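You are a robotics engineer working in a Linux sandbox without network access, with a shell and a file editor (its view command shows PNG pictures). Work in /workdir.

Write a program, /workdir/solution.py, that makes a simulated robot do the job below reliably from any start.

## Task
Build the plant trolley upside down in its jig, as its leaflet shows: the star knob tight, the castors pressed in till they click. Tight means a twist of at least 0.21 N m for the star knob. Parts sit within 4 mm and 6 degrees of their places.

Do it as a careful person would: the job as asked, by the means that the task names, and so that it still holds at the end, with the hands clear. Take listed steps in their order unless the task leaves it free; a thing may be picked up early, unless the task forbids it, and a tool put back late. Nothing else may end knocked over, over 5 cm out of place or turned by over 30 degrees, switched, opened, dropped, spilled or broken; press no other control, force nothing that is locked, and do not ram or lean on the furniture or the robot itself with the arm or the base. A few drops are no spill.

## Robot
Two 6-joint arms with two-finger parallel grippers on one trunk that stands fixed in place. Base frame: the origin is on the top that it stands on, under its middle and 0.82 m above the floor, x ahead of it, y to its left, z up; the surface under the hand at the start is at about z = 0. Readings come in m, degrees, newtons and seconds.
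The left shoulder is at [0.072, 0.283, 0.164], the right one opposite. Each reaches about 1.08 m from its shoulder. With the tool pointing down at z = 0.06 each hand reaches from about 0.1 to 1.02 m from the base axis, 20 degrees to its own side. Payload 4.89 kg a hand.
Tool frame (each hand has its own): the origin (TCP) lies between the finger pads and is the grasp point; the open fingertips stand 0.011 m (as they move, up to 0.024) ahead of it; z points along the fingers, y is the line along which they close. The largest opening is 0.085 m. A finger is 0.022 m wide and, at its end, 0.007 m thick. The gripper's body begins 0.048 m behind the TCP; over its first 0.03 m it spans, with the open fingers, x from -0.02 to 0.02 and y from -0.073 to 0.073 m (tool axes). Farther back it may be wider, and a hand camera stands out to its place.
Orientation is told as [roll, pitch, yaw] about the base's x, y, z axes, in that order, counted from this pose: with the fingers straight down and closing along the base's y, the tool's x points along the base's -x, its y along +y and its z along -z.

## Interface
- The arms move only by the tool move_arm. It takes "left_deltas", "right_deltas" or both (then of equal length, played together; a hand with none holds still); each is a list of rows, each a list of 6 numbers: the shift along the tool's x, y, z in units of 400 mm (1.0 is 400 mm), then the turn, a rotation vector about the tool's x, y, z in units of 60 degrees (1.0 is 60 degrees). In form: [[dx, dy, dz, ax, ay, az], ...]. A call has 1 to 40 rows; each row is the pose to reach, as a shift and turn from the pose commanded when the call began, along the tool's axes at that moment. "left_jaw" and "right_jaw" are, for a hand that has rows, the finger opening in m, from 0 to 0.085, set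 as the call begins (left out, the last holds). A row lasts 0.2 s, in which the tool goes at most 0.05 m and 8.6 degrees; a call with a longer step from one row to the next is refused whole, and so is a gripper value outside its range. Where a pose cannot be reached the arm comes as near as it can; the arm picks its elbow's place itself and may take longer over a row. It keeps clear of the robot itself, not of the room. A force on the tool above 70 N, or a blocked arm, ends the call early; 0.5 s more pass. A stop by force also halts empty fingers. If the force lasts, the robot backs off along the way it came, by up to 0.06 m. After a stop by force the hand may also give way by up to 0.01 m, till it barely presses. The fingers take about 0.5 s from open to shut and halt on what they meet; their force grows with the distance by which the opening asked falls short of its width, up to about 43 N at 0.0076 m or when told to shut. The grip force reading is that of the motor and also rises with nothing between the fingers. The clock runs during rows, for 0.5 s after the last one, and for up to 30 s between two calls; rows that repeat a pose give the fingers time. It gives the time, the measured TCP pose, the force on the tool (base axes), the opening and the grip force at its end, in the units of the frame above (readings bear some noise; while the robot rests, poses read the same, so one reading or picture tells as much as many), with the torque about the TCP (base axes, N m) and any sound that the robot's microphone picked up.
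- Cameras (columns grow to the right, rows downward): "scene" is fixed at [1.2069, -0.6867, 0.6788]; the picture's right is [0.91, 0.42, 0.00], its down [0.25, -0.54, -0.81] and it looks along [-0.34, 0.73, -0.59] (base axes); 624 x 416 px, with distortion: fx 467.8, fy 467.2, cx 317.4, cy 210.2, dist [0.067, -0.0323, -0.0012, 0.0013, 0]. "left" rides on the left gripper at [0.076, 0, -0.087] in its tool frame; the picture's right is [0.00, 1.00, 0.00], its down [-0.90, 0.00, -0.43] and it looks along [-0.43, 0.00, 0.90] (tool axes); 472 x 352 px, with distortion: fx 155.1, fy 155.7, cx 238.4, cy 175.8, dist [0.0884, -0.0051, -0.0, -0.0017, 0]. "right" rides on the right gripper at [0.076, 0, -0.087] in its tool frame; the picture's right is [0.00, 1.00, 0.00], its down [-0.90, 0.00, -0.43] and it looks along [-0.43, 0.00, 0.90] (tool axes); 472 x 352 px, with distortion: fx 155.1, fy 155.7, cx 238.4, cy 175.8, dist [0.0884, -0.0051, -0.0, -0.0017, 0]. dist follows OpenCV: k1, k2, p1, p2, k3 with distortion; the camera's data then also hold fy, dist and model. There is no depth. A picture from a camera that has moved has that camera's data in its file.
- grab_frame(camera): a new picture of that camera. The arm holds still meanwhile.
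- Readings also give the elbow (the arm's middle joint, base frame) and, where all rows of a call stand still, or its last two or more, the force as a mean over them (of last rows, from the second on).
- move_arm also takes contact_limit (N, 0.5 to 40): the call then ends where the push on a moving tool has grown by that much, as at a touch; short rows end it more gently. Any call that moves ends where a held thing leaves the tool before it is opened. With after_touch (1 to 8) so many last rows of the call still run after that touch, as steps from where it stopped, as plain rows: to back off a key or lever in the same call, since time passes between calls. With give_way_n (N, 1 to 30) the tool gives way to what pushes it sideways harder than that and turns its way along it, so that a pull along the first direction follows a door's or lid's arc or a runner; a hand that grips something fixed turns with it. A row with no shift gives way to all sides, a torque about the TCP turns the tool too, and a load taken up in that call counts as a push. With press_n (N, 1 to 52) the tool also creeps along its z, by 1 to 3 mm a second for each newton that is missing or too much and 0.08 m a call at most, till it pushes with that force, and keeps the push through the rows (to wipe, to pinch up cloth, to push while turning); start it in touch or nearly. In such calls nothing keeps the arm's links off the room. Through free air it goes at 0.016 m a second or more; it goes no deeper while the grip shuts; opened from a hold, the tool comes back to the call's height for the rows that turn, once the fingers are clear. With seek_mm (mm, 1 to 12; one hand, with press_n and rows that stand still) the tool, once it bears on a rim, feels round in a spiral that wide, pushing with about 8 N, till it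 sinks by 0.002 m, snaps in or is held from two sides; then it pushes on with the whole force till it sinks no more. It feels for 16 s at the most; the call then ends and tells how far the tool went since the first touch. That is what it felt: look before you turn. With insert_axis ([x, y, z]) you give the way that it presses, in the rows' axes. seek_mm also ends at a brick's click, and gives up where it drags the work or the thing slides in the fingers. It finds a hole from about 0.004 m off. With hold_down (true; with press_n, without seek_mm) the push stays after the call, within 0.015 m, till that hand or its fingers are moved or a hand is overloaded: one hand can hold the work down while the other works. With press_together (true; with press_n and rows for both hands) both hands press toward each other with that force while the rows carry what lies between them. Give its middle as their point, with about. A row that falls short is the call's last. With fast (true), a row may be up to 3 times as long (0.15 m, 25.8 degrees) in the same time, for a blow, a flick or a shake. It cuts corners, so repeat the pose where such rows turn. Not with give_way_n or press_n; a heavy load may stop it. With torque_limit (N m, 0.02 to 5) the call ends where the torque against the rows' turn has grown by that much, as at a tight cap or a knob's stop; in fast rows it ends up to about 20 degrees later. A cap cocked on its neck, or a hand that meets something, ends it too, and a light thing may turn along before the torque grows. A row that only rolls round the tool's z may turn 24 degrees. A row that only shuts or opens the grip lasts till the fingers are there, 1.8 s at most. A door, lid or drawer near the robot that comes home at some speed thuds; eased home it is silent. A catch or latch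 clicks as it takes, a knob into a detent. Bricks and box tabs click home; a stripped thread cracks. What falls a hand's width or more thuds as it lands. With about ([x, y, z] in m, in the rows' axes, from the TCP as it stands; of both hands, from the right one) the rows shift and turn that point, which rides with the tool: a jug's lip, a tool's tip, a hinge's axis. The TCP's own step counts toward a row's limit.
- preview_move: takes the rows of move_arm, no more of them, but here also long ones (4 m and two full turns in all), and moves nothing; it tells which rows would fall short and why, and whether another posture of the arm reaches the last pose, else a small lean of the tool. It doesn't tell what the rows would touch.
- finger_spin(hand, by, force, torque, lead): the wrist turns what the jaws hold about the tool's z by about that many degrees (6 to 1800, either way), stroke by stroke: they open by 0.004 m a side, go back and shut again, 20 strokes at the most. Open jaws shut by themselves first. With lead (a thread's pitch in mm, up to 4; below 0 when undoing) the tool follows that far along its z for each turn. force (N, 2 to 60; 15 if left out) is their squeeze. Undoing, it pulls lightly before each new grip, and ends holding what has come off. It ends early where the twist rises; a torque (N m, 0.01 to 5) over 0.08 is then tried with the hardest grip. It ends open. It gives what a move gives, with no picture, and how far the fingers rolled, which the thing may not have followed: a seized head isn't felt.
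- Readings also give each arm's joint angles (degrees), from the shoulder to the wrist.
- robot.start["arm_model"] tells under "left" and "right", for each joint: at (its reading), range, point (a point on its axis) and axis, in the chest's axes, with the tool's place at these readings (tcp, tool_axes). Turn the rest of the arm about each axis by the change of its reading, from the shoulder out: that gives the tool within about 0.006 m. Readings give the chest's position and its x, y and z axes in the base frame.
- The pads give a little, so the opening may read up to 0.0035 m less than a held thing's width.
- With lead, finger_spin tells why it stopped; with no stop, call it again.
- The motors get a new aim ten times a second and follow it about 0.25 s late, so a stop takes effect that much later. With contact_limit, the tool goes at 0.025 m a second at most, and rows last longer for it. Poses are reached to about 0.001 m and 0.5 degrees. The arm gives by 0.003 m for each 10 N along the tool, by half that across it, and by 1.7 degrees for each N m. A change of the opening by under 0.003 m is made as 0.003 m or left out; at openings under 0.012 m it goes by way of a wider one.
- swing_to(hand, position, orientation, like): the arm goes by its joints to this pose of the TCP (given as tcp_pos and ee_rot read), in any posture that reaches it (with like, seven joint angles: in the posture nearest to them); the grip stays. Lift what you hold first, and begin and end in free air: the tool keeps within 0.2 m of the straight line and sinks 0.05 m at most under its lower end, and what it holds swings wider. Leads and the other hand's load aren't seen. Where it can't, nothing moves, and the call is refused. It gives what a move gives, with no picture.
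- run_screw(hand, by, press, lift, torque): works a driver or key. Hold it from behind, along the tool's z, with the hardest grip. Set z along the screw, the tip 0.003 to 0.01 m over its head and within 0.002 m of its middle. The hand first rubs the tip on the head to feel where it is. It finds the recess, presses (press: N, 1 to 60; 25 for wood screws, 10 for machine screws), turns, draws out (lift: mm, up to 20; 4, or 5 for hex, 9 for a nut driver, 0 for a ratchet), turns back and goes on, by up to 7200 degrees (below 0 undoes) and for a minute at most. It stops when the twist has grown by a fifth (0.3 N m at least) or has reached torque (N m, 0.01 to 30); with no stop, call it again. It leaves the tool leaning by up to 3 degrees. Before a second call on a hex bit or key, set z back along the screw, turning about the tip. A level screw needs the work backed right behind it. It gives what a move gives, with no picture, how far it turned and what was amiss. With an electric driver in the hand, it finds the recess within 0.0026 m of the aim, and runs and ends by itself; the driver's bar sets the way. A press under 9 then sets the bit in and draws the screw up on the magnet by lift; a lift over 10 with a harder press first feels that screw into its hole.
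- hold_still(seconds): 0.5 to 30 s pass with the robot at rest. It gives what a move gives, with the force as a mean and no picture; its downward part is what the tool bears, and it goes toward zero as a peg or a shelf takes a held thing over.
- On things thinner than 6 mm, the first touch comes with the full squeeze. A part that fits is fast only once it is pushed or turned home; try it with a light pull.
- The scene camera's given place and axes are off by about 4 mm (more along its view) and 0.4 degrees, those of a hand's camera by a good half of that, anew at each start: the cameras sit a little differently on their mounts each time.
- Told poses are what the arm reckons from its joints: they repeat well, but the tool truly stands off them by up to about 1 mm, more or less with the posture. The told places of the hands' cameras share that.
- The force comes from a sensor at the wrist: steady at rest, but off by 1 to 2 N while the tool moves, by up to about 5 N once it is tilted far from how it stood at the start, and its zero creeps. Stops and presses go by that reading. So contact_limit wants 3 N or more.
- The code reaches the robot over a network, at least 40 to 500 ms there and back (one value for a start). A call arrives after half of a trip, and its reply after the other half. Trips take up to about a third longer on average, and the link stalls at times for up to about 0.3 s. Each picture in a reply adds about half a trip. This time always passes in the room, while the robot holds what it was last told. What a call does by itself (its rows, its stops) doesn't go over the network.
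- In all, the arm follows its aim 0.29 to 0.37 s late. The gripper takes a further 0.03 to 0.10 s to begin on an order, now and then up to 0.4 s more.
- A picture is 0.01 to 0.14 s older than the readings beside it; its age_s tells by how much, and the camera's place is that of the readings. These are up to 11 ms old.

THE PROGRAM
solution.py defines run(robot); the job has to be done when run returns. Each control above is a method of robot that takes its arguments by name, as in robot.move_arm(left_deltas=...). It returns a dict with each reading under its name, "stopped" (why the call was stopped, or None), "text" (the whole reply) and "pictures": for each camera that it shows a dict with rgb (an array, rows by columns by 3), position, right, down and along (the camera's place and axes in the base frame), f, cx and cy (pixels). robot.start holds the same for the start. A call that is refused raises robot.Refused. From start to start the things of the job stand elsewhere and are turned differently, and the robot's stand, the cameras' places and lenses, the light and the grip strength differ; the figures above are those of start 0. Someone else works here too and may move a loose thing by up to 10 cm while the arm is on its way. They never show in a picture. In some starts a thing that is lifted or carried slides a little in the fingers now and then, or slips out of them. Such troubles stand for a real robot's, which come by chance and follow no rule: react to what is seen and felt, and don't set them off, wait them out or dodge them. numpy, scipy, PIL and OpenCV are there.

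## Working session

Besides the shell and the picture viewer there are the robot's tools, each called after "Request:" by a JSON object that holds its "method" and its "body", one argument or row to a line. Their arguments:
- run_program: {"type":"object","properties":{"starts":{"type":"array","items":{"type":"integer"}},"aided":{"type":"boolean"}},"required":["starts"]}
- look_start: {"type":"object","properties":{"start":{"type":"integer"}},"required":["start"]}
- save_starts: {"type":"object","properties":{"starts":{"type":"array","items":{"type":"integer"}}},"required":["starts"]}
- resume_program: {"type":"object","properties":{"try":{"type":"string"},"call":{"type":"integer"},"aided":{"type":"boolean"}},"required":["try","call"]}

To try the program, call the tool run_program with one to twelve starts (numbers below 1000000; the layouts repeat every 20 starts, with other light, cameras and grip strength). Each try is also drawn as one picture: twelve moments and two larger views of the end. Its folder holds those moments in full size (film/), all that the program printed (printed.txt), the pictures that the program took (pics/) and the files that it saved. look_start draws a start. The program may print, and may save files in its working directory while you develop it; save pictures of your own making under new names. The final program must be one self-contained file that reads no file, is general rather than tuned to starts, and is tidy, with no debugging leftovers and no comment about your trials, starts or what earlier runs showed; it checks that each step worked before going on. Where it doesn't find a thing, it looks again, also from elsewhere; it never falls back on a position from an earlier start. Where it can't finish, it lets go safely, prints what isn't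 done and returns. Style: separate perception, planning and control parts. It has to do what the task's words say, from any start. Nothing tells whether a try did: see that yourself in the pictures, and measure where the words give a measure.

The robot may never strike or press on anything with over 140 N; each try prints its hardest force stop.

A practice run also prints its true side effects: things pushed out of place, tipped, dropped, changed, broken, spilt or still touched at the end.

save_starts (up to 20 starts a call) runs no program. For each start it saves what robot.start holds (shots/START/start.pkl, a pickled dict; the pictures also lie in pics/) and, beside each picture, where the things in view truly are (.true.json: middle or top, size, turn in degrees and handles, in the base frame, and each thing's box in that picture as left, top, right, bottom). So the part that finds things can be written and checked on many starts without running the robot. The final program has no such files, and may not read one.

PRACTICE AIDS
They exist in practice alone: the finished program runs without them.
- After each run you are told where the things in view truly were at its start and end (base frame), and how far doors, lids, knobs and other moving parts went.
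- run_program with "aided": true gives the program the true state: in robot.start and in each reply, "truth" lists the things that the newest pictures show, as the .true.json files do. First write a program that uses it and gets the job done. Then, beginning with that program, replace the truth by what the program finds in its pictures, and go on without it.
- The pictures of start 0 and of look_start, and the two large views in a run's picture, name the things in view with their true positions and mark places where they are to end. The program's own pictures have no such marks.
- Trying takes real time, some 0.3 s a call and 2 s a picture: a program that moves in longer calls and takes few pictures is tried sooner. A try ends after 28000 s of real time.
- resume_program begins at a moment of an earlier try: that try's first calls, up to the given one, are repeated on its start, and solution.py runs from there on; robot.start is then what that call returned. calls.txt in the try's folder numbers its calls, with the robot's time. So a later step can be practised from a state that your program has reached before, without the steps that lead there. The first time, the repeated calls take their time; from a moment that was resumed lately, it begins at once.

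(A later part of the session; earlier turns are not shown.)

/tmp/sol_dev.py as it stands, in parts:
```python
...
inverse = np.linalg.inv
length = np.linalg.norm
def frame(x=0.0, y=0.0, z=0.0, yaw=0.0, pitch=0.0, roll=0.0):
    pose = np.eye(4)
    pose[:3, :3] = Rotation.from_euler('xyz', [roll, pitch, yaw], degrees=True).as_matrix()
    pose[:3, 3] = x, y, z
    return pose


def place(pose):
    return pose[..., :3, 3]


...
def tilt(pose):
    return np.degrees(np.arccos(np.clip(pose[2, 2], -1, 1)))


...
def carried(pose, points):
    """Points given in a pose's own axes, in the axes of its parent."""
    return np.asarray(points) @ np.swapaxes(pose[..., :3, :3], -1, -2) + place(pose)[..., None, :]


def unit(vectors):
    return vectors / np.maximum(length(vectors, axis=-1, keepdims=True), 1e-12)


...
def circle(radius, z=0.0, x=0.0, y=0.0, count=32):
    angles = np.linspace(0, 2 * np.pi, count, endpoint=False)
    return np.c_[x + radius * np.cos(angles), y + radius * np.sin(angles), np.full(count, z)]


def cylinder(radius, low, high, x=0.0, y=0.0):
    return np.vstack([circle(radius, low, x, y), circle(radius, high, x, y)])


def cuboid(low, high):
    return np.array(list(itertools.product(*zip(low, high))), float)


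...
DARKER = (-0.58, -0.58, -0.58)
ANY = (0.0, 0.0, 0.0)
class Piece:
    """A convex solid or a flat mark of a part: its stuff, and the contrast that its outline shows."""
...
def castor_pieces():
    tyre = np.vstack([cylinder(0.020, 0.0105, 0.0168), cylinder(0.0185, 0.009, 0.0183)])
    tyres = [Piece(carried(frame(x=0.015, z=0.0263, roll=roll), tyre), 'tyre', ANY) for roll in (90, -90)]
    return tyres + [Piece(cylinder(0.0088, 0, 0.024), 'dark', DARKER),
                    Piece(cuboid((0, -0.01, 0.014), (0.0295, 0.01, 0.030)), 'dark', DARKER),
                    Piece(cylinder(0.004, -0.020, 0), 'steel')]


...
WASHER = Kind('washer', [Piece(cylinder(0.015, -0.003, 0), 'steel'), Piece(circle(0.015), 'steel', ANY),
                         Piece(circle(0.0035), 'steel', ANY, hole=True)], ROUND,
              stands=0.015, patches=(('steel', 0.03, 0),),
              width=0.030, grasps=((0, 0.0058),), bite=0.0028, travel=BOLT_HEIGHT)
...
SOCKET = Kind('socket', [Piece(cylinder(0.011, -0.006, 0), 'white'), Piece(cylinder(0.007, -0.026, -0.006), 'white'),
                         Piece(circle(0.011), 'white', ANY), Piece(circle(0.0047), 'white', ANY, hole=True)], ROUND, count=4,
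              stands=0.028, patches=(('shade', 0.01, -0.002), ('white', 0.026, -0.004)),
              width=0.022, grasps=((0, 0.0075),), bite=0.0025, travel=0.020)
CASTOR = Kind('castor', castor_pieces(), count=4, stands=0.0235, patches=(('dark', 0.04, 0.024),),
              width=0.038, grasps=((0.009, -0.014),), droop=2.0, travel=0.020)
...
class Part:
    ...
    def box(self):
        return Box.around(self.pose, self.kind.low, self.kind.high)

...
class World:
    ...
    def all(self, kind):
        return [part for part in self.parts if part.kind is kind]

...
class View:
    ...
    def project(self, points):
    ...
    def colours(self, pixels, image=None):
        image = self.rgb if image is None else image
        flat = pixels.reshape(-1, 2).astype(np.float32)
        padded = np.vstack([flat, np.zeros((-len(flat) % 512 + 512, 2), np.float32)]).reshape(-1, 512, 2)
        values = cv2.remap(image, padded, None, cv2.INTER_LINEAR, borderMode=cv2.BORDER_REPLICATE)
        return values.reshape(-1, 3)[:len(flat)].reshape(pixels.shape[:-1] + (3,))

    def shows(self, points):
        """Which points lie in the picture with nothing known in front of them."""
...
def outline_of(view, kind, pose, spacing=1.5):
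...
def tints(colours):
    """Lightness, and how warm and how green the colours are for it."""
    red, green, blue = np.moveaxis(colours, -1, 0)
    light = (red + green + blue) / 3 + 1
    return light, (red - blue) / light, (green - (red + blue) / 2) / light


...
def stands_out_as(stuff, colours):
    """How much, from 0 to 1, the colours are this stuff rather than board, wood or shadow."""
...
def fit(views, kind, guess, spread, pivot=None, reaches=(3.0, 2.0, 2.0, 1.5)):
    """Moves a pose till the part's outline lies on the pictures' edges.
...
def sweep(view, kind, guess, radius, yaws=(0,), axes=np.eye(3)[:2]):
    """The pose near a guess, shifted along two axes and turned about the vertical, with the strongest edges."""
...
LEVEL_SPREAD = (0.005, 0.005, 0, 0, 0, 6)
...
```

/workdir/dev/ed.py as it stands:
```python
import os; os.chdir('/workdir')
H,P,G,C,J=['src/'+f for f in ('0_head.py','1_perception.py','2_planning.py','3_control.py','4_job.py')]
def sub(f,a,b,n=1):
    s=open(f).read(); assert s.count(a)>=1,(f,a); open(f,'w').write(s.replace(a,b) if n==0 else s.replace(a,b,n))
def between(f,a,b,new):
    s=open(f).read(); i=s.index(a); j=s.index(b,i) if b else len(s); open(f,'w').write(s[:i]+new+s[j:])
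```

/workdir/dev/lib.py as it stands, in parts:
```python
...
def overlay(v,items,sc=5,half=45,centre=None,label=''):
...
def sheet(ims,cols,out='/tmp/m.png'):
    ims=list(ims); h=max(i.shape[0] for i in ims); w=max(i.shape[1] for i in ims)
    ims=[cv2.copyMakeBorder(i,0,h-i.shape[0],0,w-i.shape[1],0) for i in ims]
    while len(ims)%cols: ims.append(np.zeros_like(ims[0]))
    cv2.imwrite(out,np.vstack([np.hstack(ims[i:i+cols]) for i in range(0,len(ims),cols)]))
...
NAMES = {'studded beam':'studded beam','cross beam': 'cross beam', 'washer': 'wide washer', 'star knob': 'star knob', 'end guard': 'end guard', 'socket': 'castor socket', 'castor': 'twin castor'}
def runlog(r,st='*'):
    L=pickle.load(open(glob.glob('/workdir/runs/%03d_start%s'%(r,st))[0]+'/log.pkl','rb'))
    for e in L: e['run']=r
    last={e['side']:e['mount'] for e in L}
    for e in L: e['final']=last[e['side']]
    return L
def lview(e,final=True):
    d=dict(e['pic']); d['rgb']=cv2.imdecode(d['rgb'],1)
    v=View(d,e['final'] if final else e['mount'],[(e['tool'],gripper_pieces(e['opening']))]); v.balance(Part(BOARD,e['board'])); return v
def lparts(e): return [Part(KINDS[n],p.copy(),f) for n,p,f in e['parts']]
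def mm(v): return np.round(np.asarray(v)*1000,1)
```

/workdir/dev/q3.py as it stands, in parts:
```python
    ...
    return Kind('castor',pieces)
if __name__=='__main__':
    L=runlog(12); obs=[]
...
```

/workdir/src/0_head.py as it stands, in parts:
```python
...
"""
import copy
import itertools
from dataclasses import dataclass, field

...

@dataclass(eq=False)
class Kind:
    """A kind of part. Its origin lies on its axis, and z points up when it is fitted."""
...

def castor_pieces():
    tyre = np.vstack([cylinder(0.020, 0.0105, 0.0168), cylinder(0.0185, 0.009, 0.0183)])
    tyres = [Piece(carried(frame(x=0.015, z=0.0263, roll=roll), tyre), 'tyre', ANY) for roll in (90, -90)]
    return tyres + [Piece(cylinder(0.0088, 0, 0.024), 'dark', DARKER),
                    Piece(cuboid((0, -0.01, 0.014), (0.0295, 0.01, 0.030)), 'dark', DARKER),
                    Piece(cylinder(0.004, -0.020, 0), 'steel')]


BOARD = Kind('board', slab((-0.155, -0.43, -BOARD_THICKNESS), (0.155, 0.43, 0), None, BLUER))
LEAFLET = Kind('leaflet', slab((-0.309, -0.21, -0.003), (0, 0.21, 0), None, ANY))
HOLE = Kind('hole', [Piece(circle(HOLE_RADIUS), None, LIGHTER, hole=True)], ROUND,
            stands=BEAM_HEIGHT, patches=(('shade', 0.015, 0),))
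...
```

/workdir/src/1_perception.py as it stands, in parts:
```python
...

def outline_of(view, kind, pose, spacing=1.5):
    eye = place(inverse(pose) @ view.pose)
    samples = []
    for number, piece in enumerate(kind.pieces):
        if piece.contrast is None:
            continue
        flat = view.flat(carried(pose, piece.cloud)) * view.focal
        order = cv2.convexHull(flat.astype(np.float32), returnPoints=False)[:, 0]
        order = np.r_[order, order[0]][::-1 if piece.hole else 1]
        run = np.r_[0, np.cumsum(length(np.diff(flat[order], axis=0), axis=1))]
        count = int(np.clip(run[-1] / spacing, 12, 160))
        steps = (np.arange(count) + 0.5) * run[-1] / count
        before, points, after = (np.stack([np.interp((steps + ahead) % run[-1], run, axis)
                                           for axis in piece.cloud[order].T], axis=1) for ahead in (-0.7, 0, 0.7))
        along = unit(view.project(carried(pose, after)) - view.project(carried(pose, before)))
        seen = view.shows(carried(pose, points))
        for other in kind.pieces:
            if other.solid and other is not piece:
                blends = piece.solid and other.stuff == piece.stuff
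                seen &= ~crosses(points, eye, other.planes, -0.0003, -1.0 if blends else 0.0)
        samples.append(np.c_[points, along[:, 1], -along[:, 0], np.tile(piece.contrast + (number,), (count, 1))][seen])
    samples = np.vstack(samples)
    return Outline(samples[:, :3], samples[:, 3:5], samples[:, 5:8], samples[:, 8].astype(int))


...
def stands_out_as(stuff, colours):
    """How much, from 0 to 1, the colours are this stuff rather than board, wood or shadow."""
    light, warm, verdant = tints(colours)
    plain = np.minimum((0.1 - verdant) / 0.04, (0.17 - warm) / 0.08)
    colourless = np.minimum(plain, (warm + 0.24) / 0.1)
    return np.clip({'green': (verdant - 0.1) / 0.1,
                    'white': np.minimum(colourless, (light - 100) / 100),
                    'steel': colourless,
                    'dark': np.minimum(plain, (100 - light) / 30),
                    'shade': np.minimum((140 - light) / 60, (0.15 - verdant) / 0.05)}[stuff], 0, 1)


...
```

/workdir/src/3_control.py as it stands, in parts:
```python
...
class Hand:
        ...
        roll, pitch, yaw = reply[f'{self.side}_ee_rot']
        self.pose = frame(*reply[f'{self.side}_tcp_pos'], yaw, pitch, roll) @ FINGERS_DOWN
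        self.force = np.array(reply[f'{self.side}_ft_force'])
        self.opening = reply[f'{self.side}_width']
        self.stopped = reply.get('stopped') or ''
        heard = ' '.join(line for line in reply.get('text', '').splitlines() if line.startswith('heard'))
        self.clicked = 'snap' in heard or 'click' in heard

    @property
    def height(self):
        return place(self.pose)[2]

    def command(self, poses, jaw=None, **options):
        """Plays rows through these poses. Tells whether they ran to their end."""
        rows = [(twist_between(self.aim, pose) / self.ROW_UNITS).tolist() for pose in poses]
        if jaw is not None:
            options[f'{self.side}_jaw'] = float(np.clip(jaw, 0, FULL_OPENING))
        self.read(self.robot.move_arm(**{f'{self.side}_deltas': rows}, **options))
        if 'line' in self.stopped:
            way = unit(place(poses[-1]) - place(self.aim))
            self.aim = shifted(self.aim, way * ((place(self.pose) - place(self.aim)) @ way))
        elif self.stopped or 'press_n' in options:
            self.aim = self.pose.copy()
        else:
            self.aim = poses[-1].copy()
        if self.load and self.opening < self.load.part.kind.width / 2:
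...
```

View /tmp/m.png

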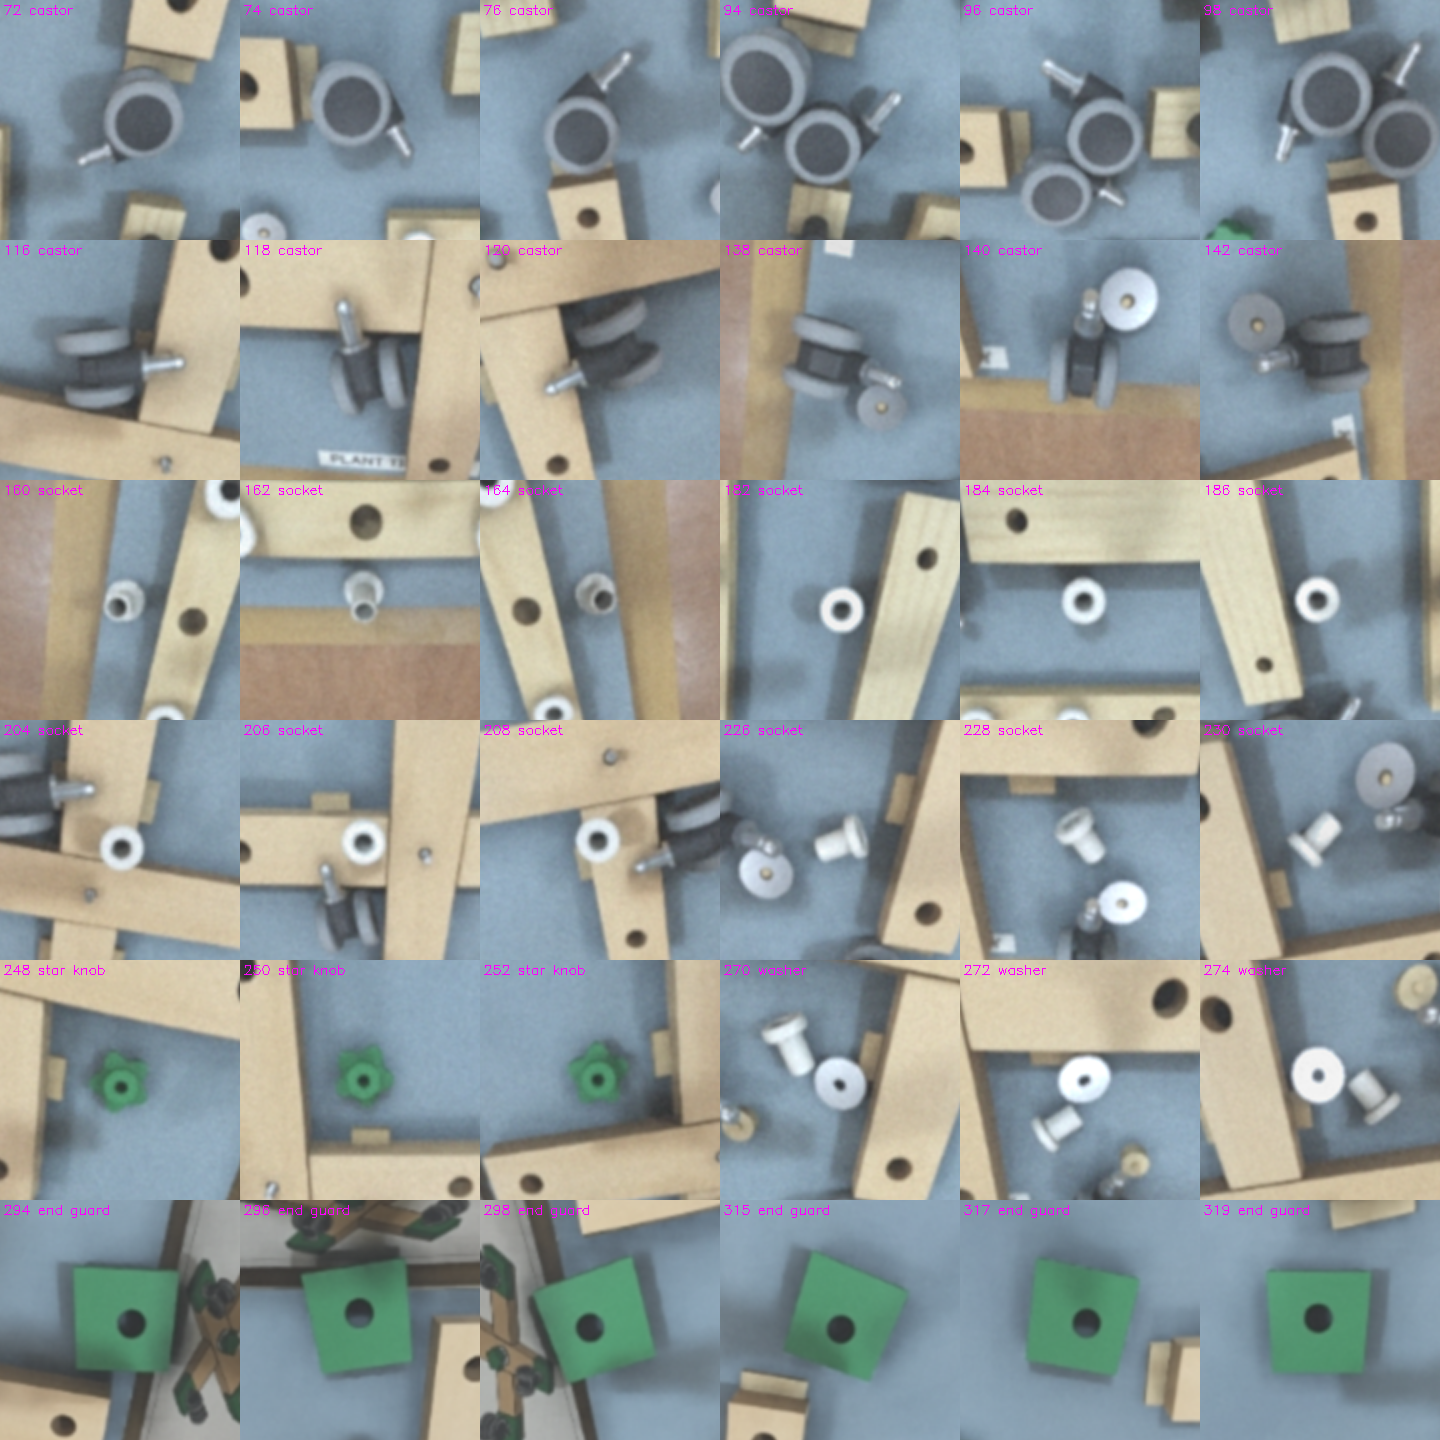

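View /workdir/runs/015_start104/film.png

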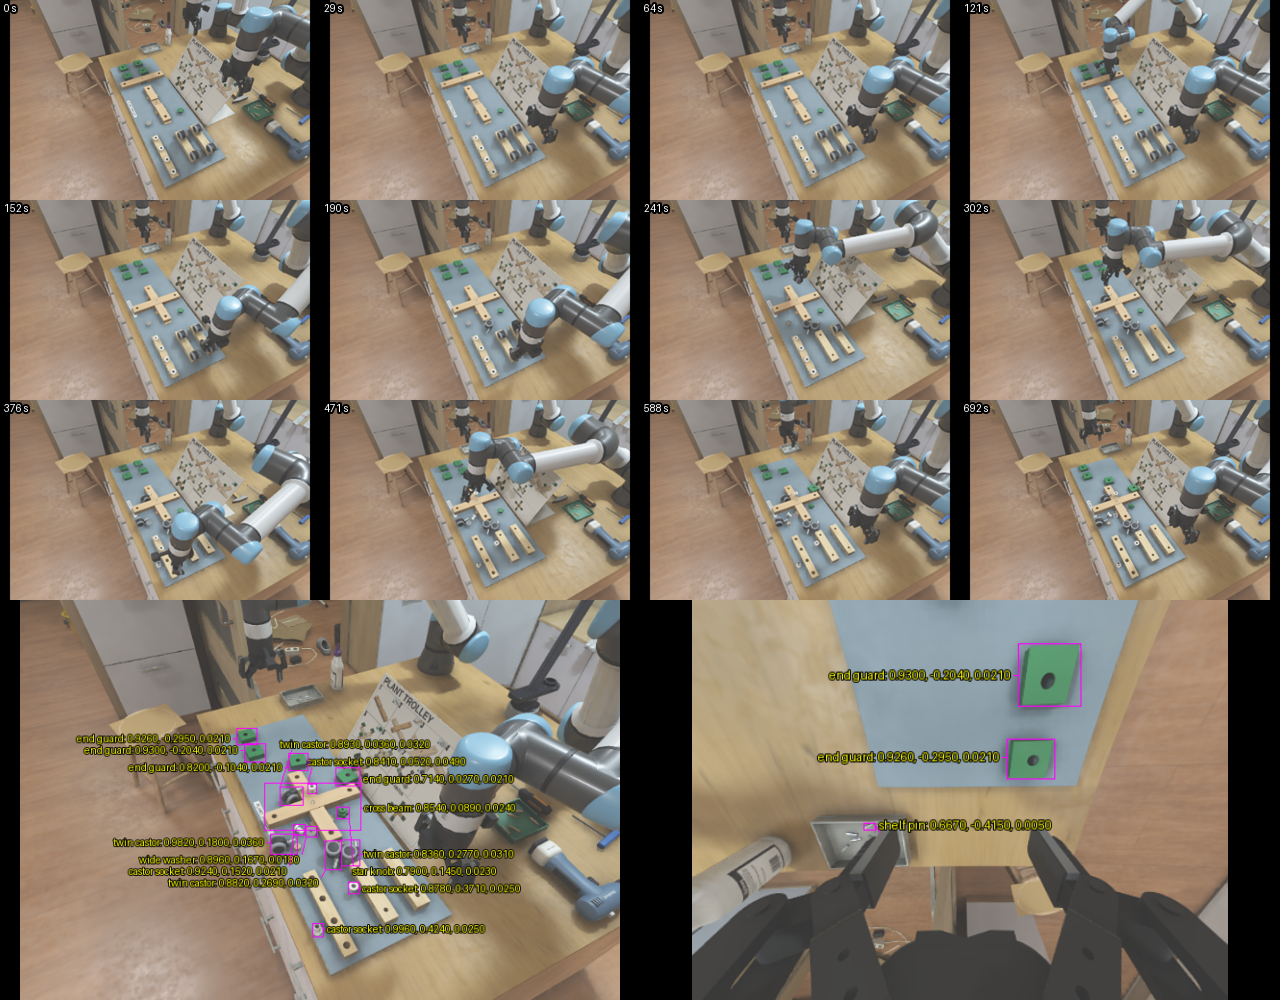

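```bash
cd /workdir/dev; cat > r2.py <<'E'
from lib import *
L={e['n']:e for e in runlog(15)}
ims=[]
for n in (74,76,116,140,162,226,230,248,272):
    e=L[n]; v=lview(e); p=lparts(e)[e['part']]; c=v.project(place(p.box.pose)[None])[0].round().astype(int)
    ims.append(overlay(v,[],5,42,centre=c,label='%d %s'%(e['n'],p.kind.name)))
sheet(ims,3)
E
python3 r2.py
```

```text
(no output)
```

View /tmp/m.png

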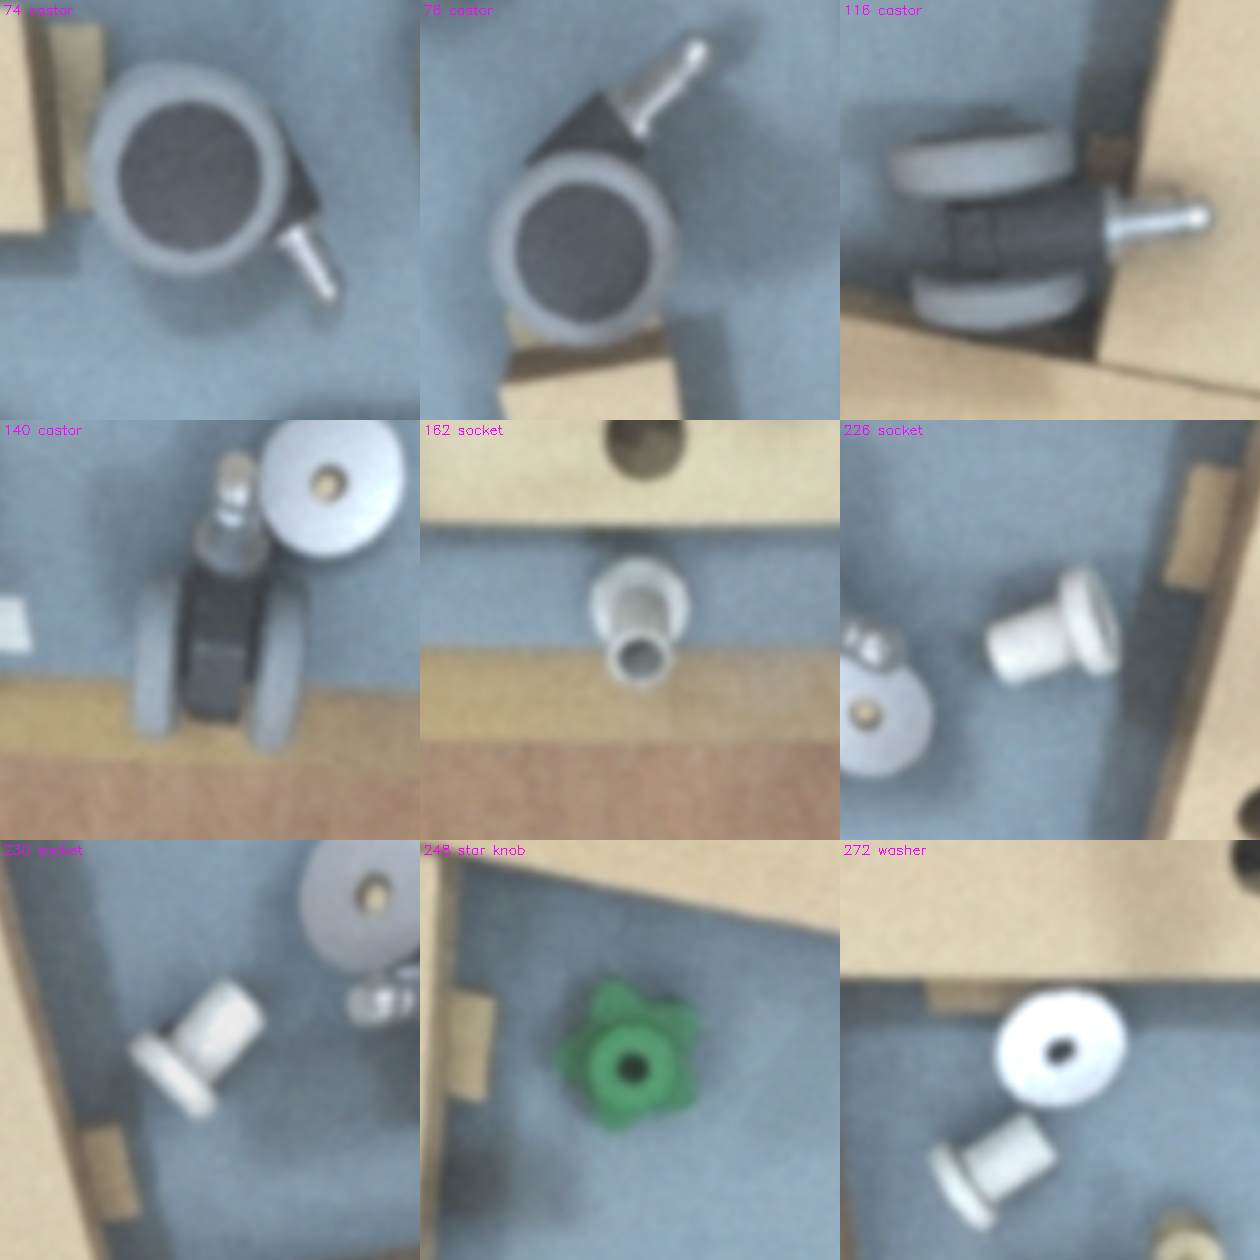

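```bash
cd /workdir/dev; cat > r3.py <<'E'
from lib import *
# colour statistics of castor stuffs vs board across starts
import collections
for r,st in ((13,3),(13,8),(13,19),(14,100),(14,101),(14,102),(14,103),(15,104)):
    L=runlog(r,st); acc=collections.defaultdict(list)
    for e in L:
        if e['tag']!='pick': continue
        p=lparts(e)[e['part']]
        if p.kind not in (CASTOR,SOCKET,WASHER): continue
        v=lview(e); q,m=fit([v],p.kind,sweep(v,p.kind,p.pose,0.005),LEVEL_SPREAD)
        if m<0.6: continue
        o=outline_of(v,p.kind,q); px=v.project(carried(q,o.points))
        for k in np.unique(o.owners):
            acc[p.kind.pieces[k].stuff].append(v.colours(px[o.owners==k]-2.5*o.normals[o.owners==k]))
        g=carried(frame(*place(q)[:2],0.012),circle(0.06,count=200)); c=v.colours(v.project(g))[v.shows(g)]
        acc['board'].append(c[(c[:,2]>c[:,0]*1.1)&(c.mean(1)>60)])
    s=''
    for k in ('board','tyre','dark','white','steel'):
        if not acc[k]: continue
        t=np.array(tints(np.vstack(acc[k]))); a=np.percentile(t,[15,50,85],axis=1)
        s+='\n   %-6s L %3.0f %3.0f %3.0f  warm %5.2f %5.2f %5.2f  verd %5.2f %5.2f %5.2f'%(k,*a[:,0],*a[:,1],*a[:,2])
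    print(st,s)
E
python3 r3.py 2>&1 | tail -60
```

```text
3 
8 
19 
100 
   board  L 137 157 165  warm -0.25 -0.24 -0.20  verd  0.02  0.02  0.02
   tyre   L 124 157 169  warm -0.17 -0.15 -0.12  verd  0.00  0.01  0.01
   dark   L  70  81  88  warm -0.15 -0.13 -0.11  verd -0.00  0.01  0.01
   white  L 227 232 241  warm  0.00  0.00  0.00  verd  0.00  0.00  0.00
   steel  L 140 152 160  warm -0.14 -0.12 -0.11  verd  0.00  0.01  0.01
101 
   board  L 119 153 163  warm -0.26 -0.24 -0.18  verd  0.02  0.02  0.02
   tyre   L 130 151 167  warm -0.15 -0.14 -0.10  verd -0.00  0.00  0.01
   dark   L  75  82  89  warm -0.13 -0.10 -0.02  verd -0.00  0.00  0.01
   white  L 217 227 237  warm -0.08 -0.06 -0.02  verd -0.00  0.01  0.01
102 
   board  L 131 156 163  warm -0.25 -0.24 -0.19  verd  0.02  0.02  0.03
   steel  L 131 137 143  warm -0.16 -0.11 -0.10  verd  0.00  0.01  0.01
103 
   board  L 125 158 164  warm -0.26 -0.25 -0.21  verd  0.02  0.02  0.02
   tyre   L 128 154 170  warm -0.16 -0.14 -0.11  verd  0.00  0.00  0.01
   dark   L  71  81  93  warm -0.13 -0.09 -0.00  verd -0.00  0.01  0.02
   white  L 213 218 224  warm -0.00  0.00  0.00  verd  0.00  0.00  0.00
104 
   board  L 121 153 167  warm -0.28 -0.25 -0.19  verd  0.01  0.02  0.03
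   tyre   L 139 158 177  warm -0.19 -0.16 -0.13  verd -0.00  0.01  0.01
   dark   L  80  88 102  warm -0.20 -0.10 -0.00  verd -0.01  0.01  0.02
   white  L 229 238 243  warm -0.07 -0.04 -0.00  verd  0.00  0.01  0.01
   steel  L 140 145 165  warm -0.18 -0.14 -0.11  verd -0.00  0.00  0.01
```

```bash
cd /workdir; python3 - <<'E'
import sys; sys.path.insert(0,'/workdir/dev')
from ed import *
sub(H,'''@dataclass(eq=False)
class Kind:''','''class Surface:
    """Points spread over the outside of a part, with their normals and stuffs. The first ones lie farthest apart."""

    def __init__(self, pieces, count=4000, sparse=240):
        solids = [piece for piece in pieces if piece.solid]
        hulls = [ConvexHull(piece.cloud) for piece in solids]
        corners = np.vstack([hull.points[hull.simplices] for hull in hulls])
        areas = length(np.cross(corners[:, 1] - corners[:, 0], corners[:, 2] - corners[:, 0]), axis=1)
        faces = np.searchsorted(np.cumsum(areas), (np.arange(count) + 0.5) / count * areas.sum())
        points = np.einsum('ij,ijk->ik', np.random.default_rng(0).dirichlet(np.ones(3), count), corners[faces])
        normals = np.vstack([hull.equations[:, :3] for hull in hulls])[faces]
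        stuffs = np.concatenate([[str(piece.stuff)] * hull.nsimplex for piece, hull in zip(solids, hulls)])[faces]
        bare = np.flatnonzero(np.all([((points + 1e-4 * normals) @ piece.planes[:, :3].T + piece.planes[:, 3]).max(axis=1) > 0
                                      for piece in solids], axis=0))
        order, gaps = [], np.full(len(bare), np.inf)
        for _ in range(sparse):
            order.append(bare[gaps.argmax()])
            gaps = np.minimum(gaps, length(points[bare] - points[order[-1]], axis=1))
        order = np.r_[order, bare]
        self.points, self.normals, self.stuffs, self.sparse = points[order], normals[order], stuffs[order], slice(sparse)


@dataclass(eq=False)
class Kind:''')
sub(H,'''    @property
    def overlap(self):''','''    @property
    def middle(self):
        return (self.low + self.high) / 2

    @functools.cached_property
    def surface(self):
        return Surface(self.pieces)

    @property
    def overlap(self):''')
sub(H,'import copy\n','import copy\nimport functools\n')
between(H,'def castor_pieces():','BOARD = Kind','''def castor_pieces():
    tyre = np.vstack([cylinder(0.020, 0.0105, 0.0168), cylinder(0.0185, 0.009, 0.0183)])
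    sides = [frame(x=0.015, z=0.0263, roll=roll) for roll in (90, -90)]
    wheels = [Piece(carried(side, tyre), 'tyre', ANY) for side in sides]
    wheels += [Piece(carried(side, cylinder(0.0145, 0.018, 0.019)), 'dark', DARKER) for side in sides]
    return wheels + [Piece(cylinder(0.0088, 0, 0.024), 'dark', DARKER),
                     Piece(cuboid((0, -0.01, 0.014), (0.0295, 0.01, 0.030)), 'dark', DARKER),
                     Piece(cylinder(0.004, -0.020, 0), 'steel')]


''')
sub(P,'''def outline_of(view, kind, pose, spacing=1.5):
    eye = place(inverse(pose) @ view.pose)
    samples = []
    for number, piece in enumerate(kind.pieces):
        if piece.contrast is None:
            continue
''','''def outline_of(view, kind, pose, spacing=1.5):
    eye = place(inverse(pose) @ view.pose)
    samples = []
    for number, piece in enumerate(kind.pieces):
        if piece.contrast is None and tilt(pose) < 30:
            continue
''')
sub(P,"np.tile(piece.contrast + (number,), (count, 1))","np.tile((piece.contrast or ANY) + (number,), (count, 1))")
sub(P,"""                    'steel': colourless,
""","""                    'steel': colourless,
                    'tyre': np.minimum(plain, (warm + 0.23) / 0.06),
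                    'wood': np.minimum((warm - 0.05) / 0.1, (0.15 - verdant) / 0.05),
""")
E
cat > dev/r4.py <<'E'
from lib import *
import time
def evidence(view,kind,others):
    """For each stuff of a kind: how much each pixel speaks for it (1) or against it (-1)."""
    known=np.zeros(view.rgb.shape[:2],np.uint8)
    for pose,pieces in view.screens+[(p.pose,p.kind.pieces) for p in others]:
        for piece in pieces:
            if piece.solid and piece.stuff!='wood':
                cv2.fillConvexPoly(known,cv2.convexHull(view.project(carried(pose,piece.cloud)).round().astype(np.int32)),1)
    known[[0,-1]]=known[:,[0,-1]]=1
    return {stuff:cv2.GaussianBlur(np.where(known,-0.2,2*stands_out_as(stuff,view.rgb)-1).astype(np.float32),(0,0),1.0) for stuff in set(kind.surface.stuffs)}
def cover(views,maps,kind,poses):
    s=kind.surface; pts=carried(poses,s.points[s.sparse]-0.0005*s.normals[s.sparse]); nrm=s.normals[s.sparse]@np.swapaxes(poses[:,:3,:3],1,2); st=s.stuffs[s.sparse]
    total=0
    for v,m in zip(views,maps):
        facing=np.maximum(np.einsum('ijk,ik->ij',nrm,unit(place(v.pose)-place(poses))),0)
        px=v.project(pts).astype(np.float32)
        for stuff,im in m.items():
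            own=st==stuff
            total=total+(cv2.remap(im,px[:,own].copy(),None,cv2.INTER_LINEAR,borderMode=cv2.BORDER_REPLICATE)*facing[:,own]).sum(axis=1)
    return total/len(views)/len(st)*4
def swarm(views,kind,centre,others,floor=0.0,N=1500,keep=16):
    rng=np.random.default_rng(0); maps=[evidence(v,kind,others) for v in views]
    def jolt(poses,shift,turn):
        step=np.tile(np.eye(4),(len(poses),1,1)); step[:,:3,:3]=Rotation.from_rotvec(rng.normal(size=(len(poses),3))*turn).as_matrix(); step[:,:3,3]=rng.normal(size=(len(poses),3))*shift
        return poses@step
    mid=frame(*-kind.middle)
    poses=jolt(np.tile(frame(*centre),(N,1,1)),0.008,3.0); score=cover(views,maps,kind,poses@mid)
    for i in range(48):
        size=0.95**i
        new=jolt(poses,0.005*size,0.3*size*(i%2)); sc=cover(views,maps,kind,new@mid); b=sc>score; poses[b]=new[b]; score[b]=sc[b]
        if i%8==7:
            o=np.argsort(-score)[:int(len(score)*0.6)]; poses,score=poses[o],score[o]
    out=[]
    for p,s in zip(poses@mid,score):
        if all(Rotation.from_matrix((inverse(q)@np.array([p@frame(yaw=t) for t in kind.turns]))[:,:3,:3]).magnitude().min()>0.3 for q,_ in out): out.append((p,s))
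        if len(out)==keep: break
    return out,maps
if __name__=='__main__':
    L=runlog(15); cl=[e for e in L if e['tag']=='closeup']; ims=[]
    mode=sys.argv[1]
    for i in map(int,sys.argv[2:]):
        es=cl[3*i:3*i+3]; j=[k for k,e in enumerate(L) if e is es[0]][0]
        P=lparts(es[0]); p=P[es[0]['part']]; others=[o for o in P if o is not p and o.pose[2,2]>2 ]
        if mode=='far': es=L[j-2:j]
        views=[lview(e) for e in es]; c=place(p.box.pose)
        t=min([t for t in es[-1]['truth'] if t['name']==NAMES[p.kind.name]],key=lambda t:length(np.array(t['centre'])-c))
        t0=time.time(); out,maps=swarm(views,p.kind,c+(0.005,-0.005,0.005),others); t1=time.time()
        res=[]
        for q,s in out:
            q2,m=fit(views,p.kind,q,(0.004,0.004,0.004,10,10,10),frame(*carried(q,[p.kind.middle])[0]),reaches=(4.,3.,2.,2.,1.5))
            res.append((m,cover(views,maps,p.kind,q2[None])[0],s,q2))
        res.sort(key=lambda r:-r[0]-r[1])
        print(i,p.kind.name,'true tilt',t['tilt'],'%.1f %.1f s'%(t1-t0,time.time()-t1))
        for m,s2,s,q in res[:4]: print('    m %.2f cover %.2f (%.2f) tilt %.0f'%(m,s2,s,tilt(q)),mm(np.array(t['centre'])-carried(q,[p.kind.middle])[0]),'bottom',mm(Part(p.kind,q).bottom))
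        ims+=[overlay(v,[(p.kind,res[0][3])],3,42) for v in views[:2]]
    sheet(ims,6)
E
cd dev; python3 r4.py near 0 1 2 3 4 5 6 7 8 9 10 11
```

```text
0 castor true tilt 85 2.0 1.6 s
    m 0.80 cover 0.25 (0.27) tilt 84 [ 0.9 -1.7  2.1] bottom 10.2
    m 0.65 cover 0.26 (0.28) tilt 83 [ 4.9 -5.4  1.9] bottom 11.0
    m 0.59 cover 0.25 (0.25) tilt 98 [ 2.3 17.5 -1.9] bottom 10.0
    m 0.53 cover 0.27 (0.23) tilt 89 [14.6 -7.9  0.9] bottom 11.7
1 castor true tilt 90 1.9 1.6 s
    m 0.76 cover 0.32 (0.34) tilt 89 [ 0.7 -3.3  2.6] bottom 9.0
    m 0.52 cover 0.35 (0.37) tilt 87 [-31.2   6.2   1.6] bottom 10.3
    m 0.46 cover 0.31 (0.34) tilt 123 [-23.3  -1.6  -5.3] bottom 3.9
    m 0.35 cover 0.35 (0.37) tilt 71 [-36.5   4.9  13.6] bottom -3.6
2 castor true tilt 83 1.9 1.6 s
    m 0.58 cover 0.52 (0.54) tilt 91 [ 0.1 -2.4  0.6] bottom 9.2
    m 0.34 cover 0.58 (0.57) tilt 75 [-8.8  3.3 24.7] bottom -11.9
    m 0.38 cover 0.53 (0.56) tilt 60 [-5.9  1.7 14.5] bottom -7.1
    m 0.39 cover 0.51 (0.53) tilt 48 [-8.8 -0.5 22.1] bottom -19.1
3 castor true tilt 118 1.8 1.6 s
    m 0.52 cover 0.41 (0.43) tilt 87 [ 0.9 -2.6  6.9] bottom 7.5
    m 0.37 cover 0.46 (0.48) tilt 58 [ 0.2  0.1 33.8] bottom -21.7
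    m 0.38 cover 0.43 (0.43) tilt 66 [ 2.7 -6.2 19.9] bottom -2.8
    m 0.37 cover 0.43 (0.43) tilt 79 [ 3.3 -7.4 20.9] bottom -4.5
4 socket true tilt 180 2.0 0.2 s
    m 0.77 cover 0.22 (0.22) tilt 33 [-3.8 -4.  17.8] bottom -7.6
    m 0.67 cover 0.25 (0.26) tilt 26 [-3.6 -1.  20.1] bottom -9.8
    m 0.73 cover 0.18 (0.20) tilt 155 [ 2.9 -3.3  7. ] bottom 1.6
    m 0.67 cover 0.24 (0.21) tilt 22 [-2.7 -2.9 19.3] bottom -9.0
5 socket true tilt 0 2.0 0.1 s
    m 0.83 cover 0.56 (0.63) tilt 21 [-1.9 -4.9  0.5] bottom 9.9
    m 0.80 cover 0.56 (0.62) tilt 14 [ 3.5 -3.9 -0.1] bottom 10.8
    m 0.80 cover 0.56 (0.62) tilt 19 [-2.  -2.  -0.2] bottom 10.7
    m 0.77 cover 0.57 (0.61) tilt 21 [-0.1  0.8 -0.5] bottom 10.9
6 socket true tilt 0 1.9 0.1 s
    m 0.87 cover 0.57 (0.63) tilt 17 [-1.   0.6  0.2] bottom 34.3
    m 0.87 cover 0.56 (0.63) tilt 16 [-0.3 -4.5  1.5] bottom 33.1
    m 0.83 cover 0.57 (0.64) tilt 15 [-1.6 -2.2  0.6] bottom 34.0
    m 0.80 cover 0.57 (0.64) tilt 18 [ 4.1 -3.   0.7] bottom 33.8
7 socket true tilt 77 1.8 0.2 s
    m 0.90 cover 0.72 (0.73) tilt 80 [ 1.  -1.7  1.5] bottom 9.9
    m 0.71 cover 0.76 (0.77) tilt 62 [-0.6 -2.3  3.9] bottom 4.8
    m 0.73 cover 0.69 (0.70) tilt 128 [-0.7 -1.6  5.7] bottom -1.3
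    m 0.67 cover 0.71 (0.68) tilt 61 [-0.7 -2.2  4.4] bottom 4.2
8 star knob true tilt 180 1.8 1.3 s
    m 0.90 cover 1.08 (1.08) tilt 23 [ 4.  -1.1 10.8] bottom -0.7
    m 0.89 cover 1.07 (1.10) tilt 22 [ 3.  -3.9  9.9] bottom 0.2
    m 0.91 cover 1.03 (1.08) tilt 20 [-1.2 -3.6 10. ] bottom 0.3
    m 0.89 cover 1.05 (1.07) tilt 23 [-2.  -3.3  9.8] bottom -0.0
9 washer true tilt 20 1.9 0.1 s
    m 1.00 cover 1.57 (1.56) tilt 16 [ 0.6 -1.7  2.5] bottom 9.8
    m 1.00 cover 1.56 (1.58) tilt 17 [ 0.6 -1.7  2.5] bottom 9.7
10 end guard true tilt 0 1.9 0.6 s
    m 1.00 cover 1.11 (1.16) tilt 1 [2.  0.6 0.1] bottom 11.2
    m 1.00 cover 1.11 (1.17) tilt 1 [2.  0.7 0.1] bottom 11.4
    m 0.96 cover 1.13 (1.16) tilt 177 [1.9 0.6 0.2] bottom 10.1
    m 0.86 cover 1.11 (1.17) tilt 150 [ 1.6  1.8 -3.8] bottom 1.5
11 end guard true tilt 0 1.8 0.6 s
    m 0.97 cover 1.12 (1.17) tilt 179 [1.5 1.  0.1] bottom 11.1
    m 0.96 cover 1.13 (1.16) tilt 174 [ 1.1  1.2 -0.6] bottom 8.8
    m 0.90 cover 1.08 (1.15) tilt 168 [ 1.3  0.9 -1.3] bottom 6.7
    m 0.85 cover 1.10 (1.16) tilt 171 [ 1.4  0.9 -0.8] bottom 8.2
```

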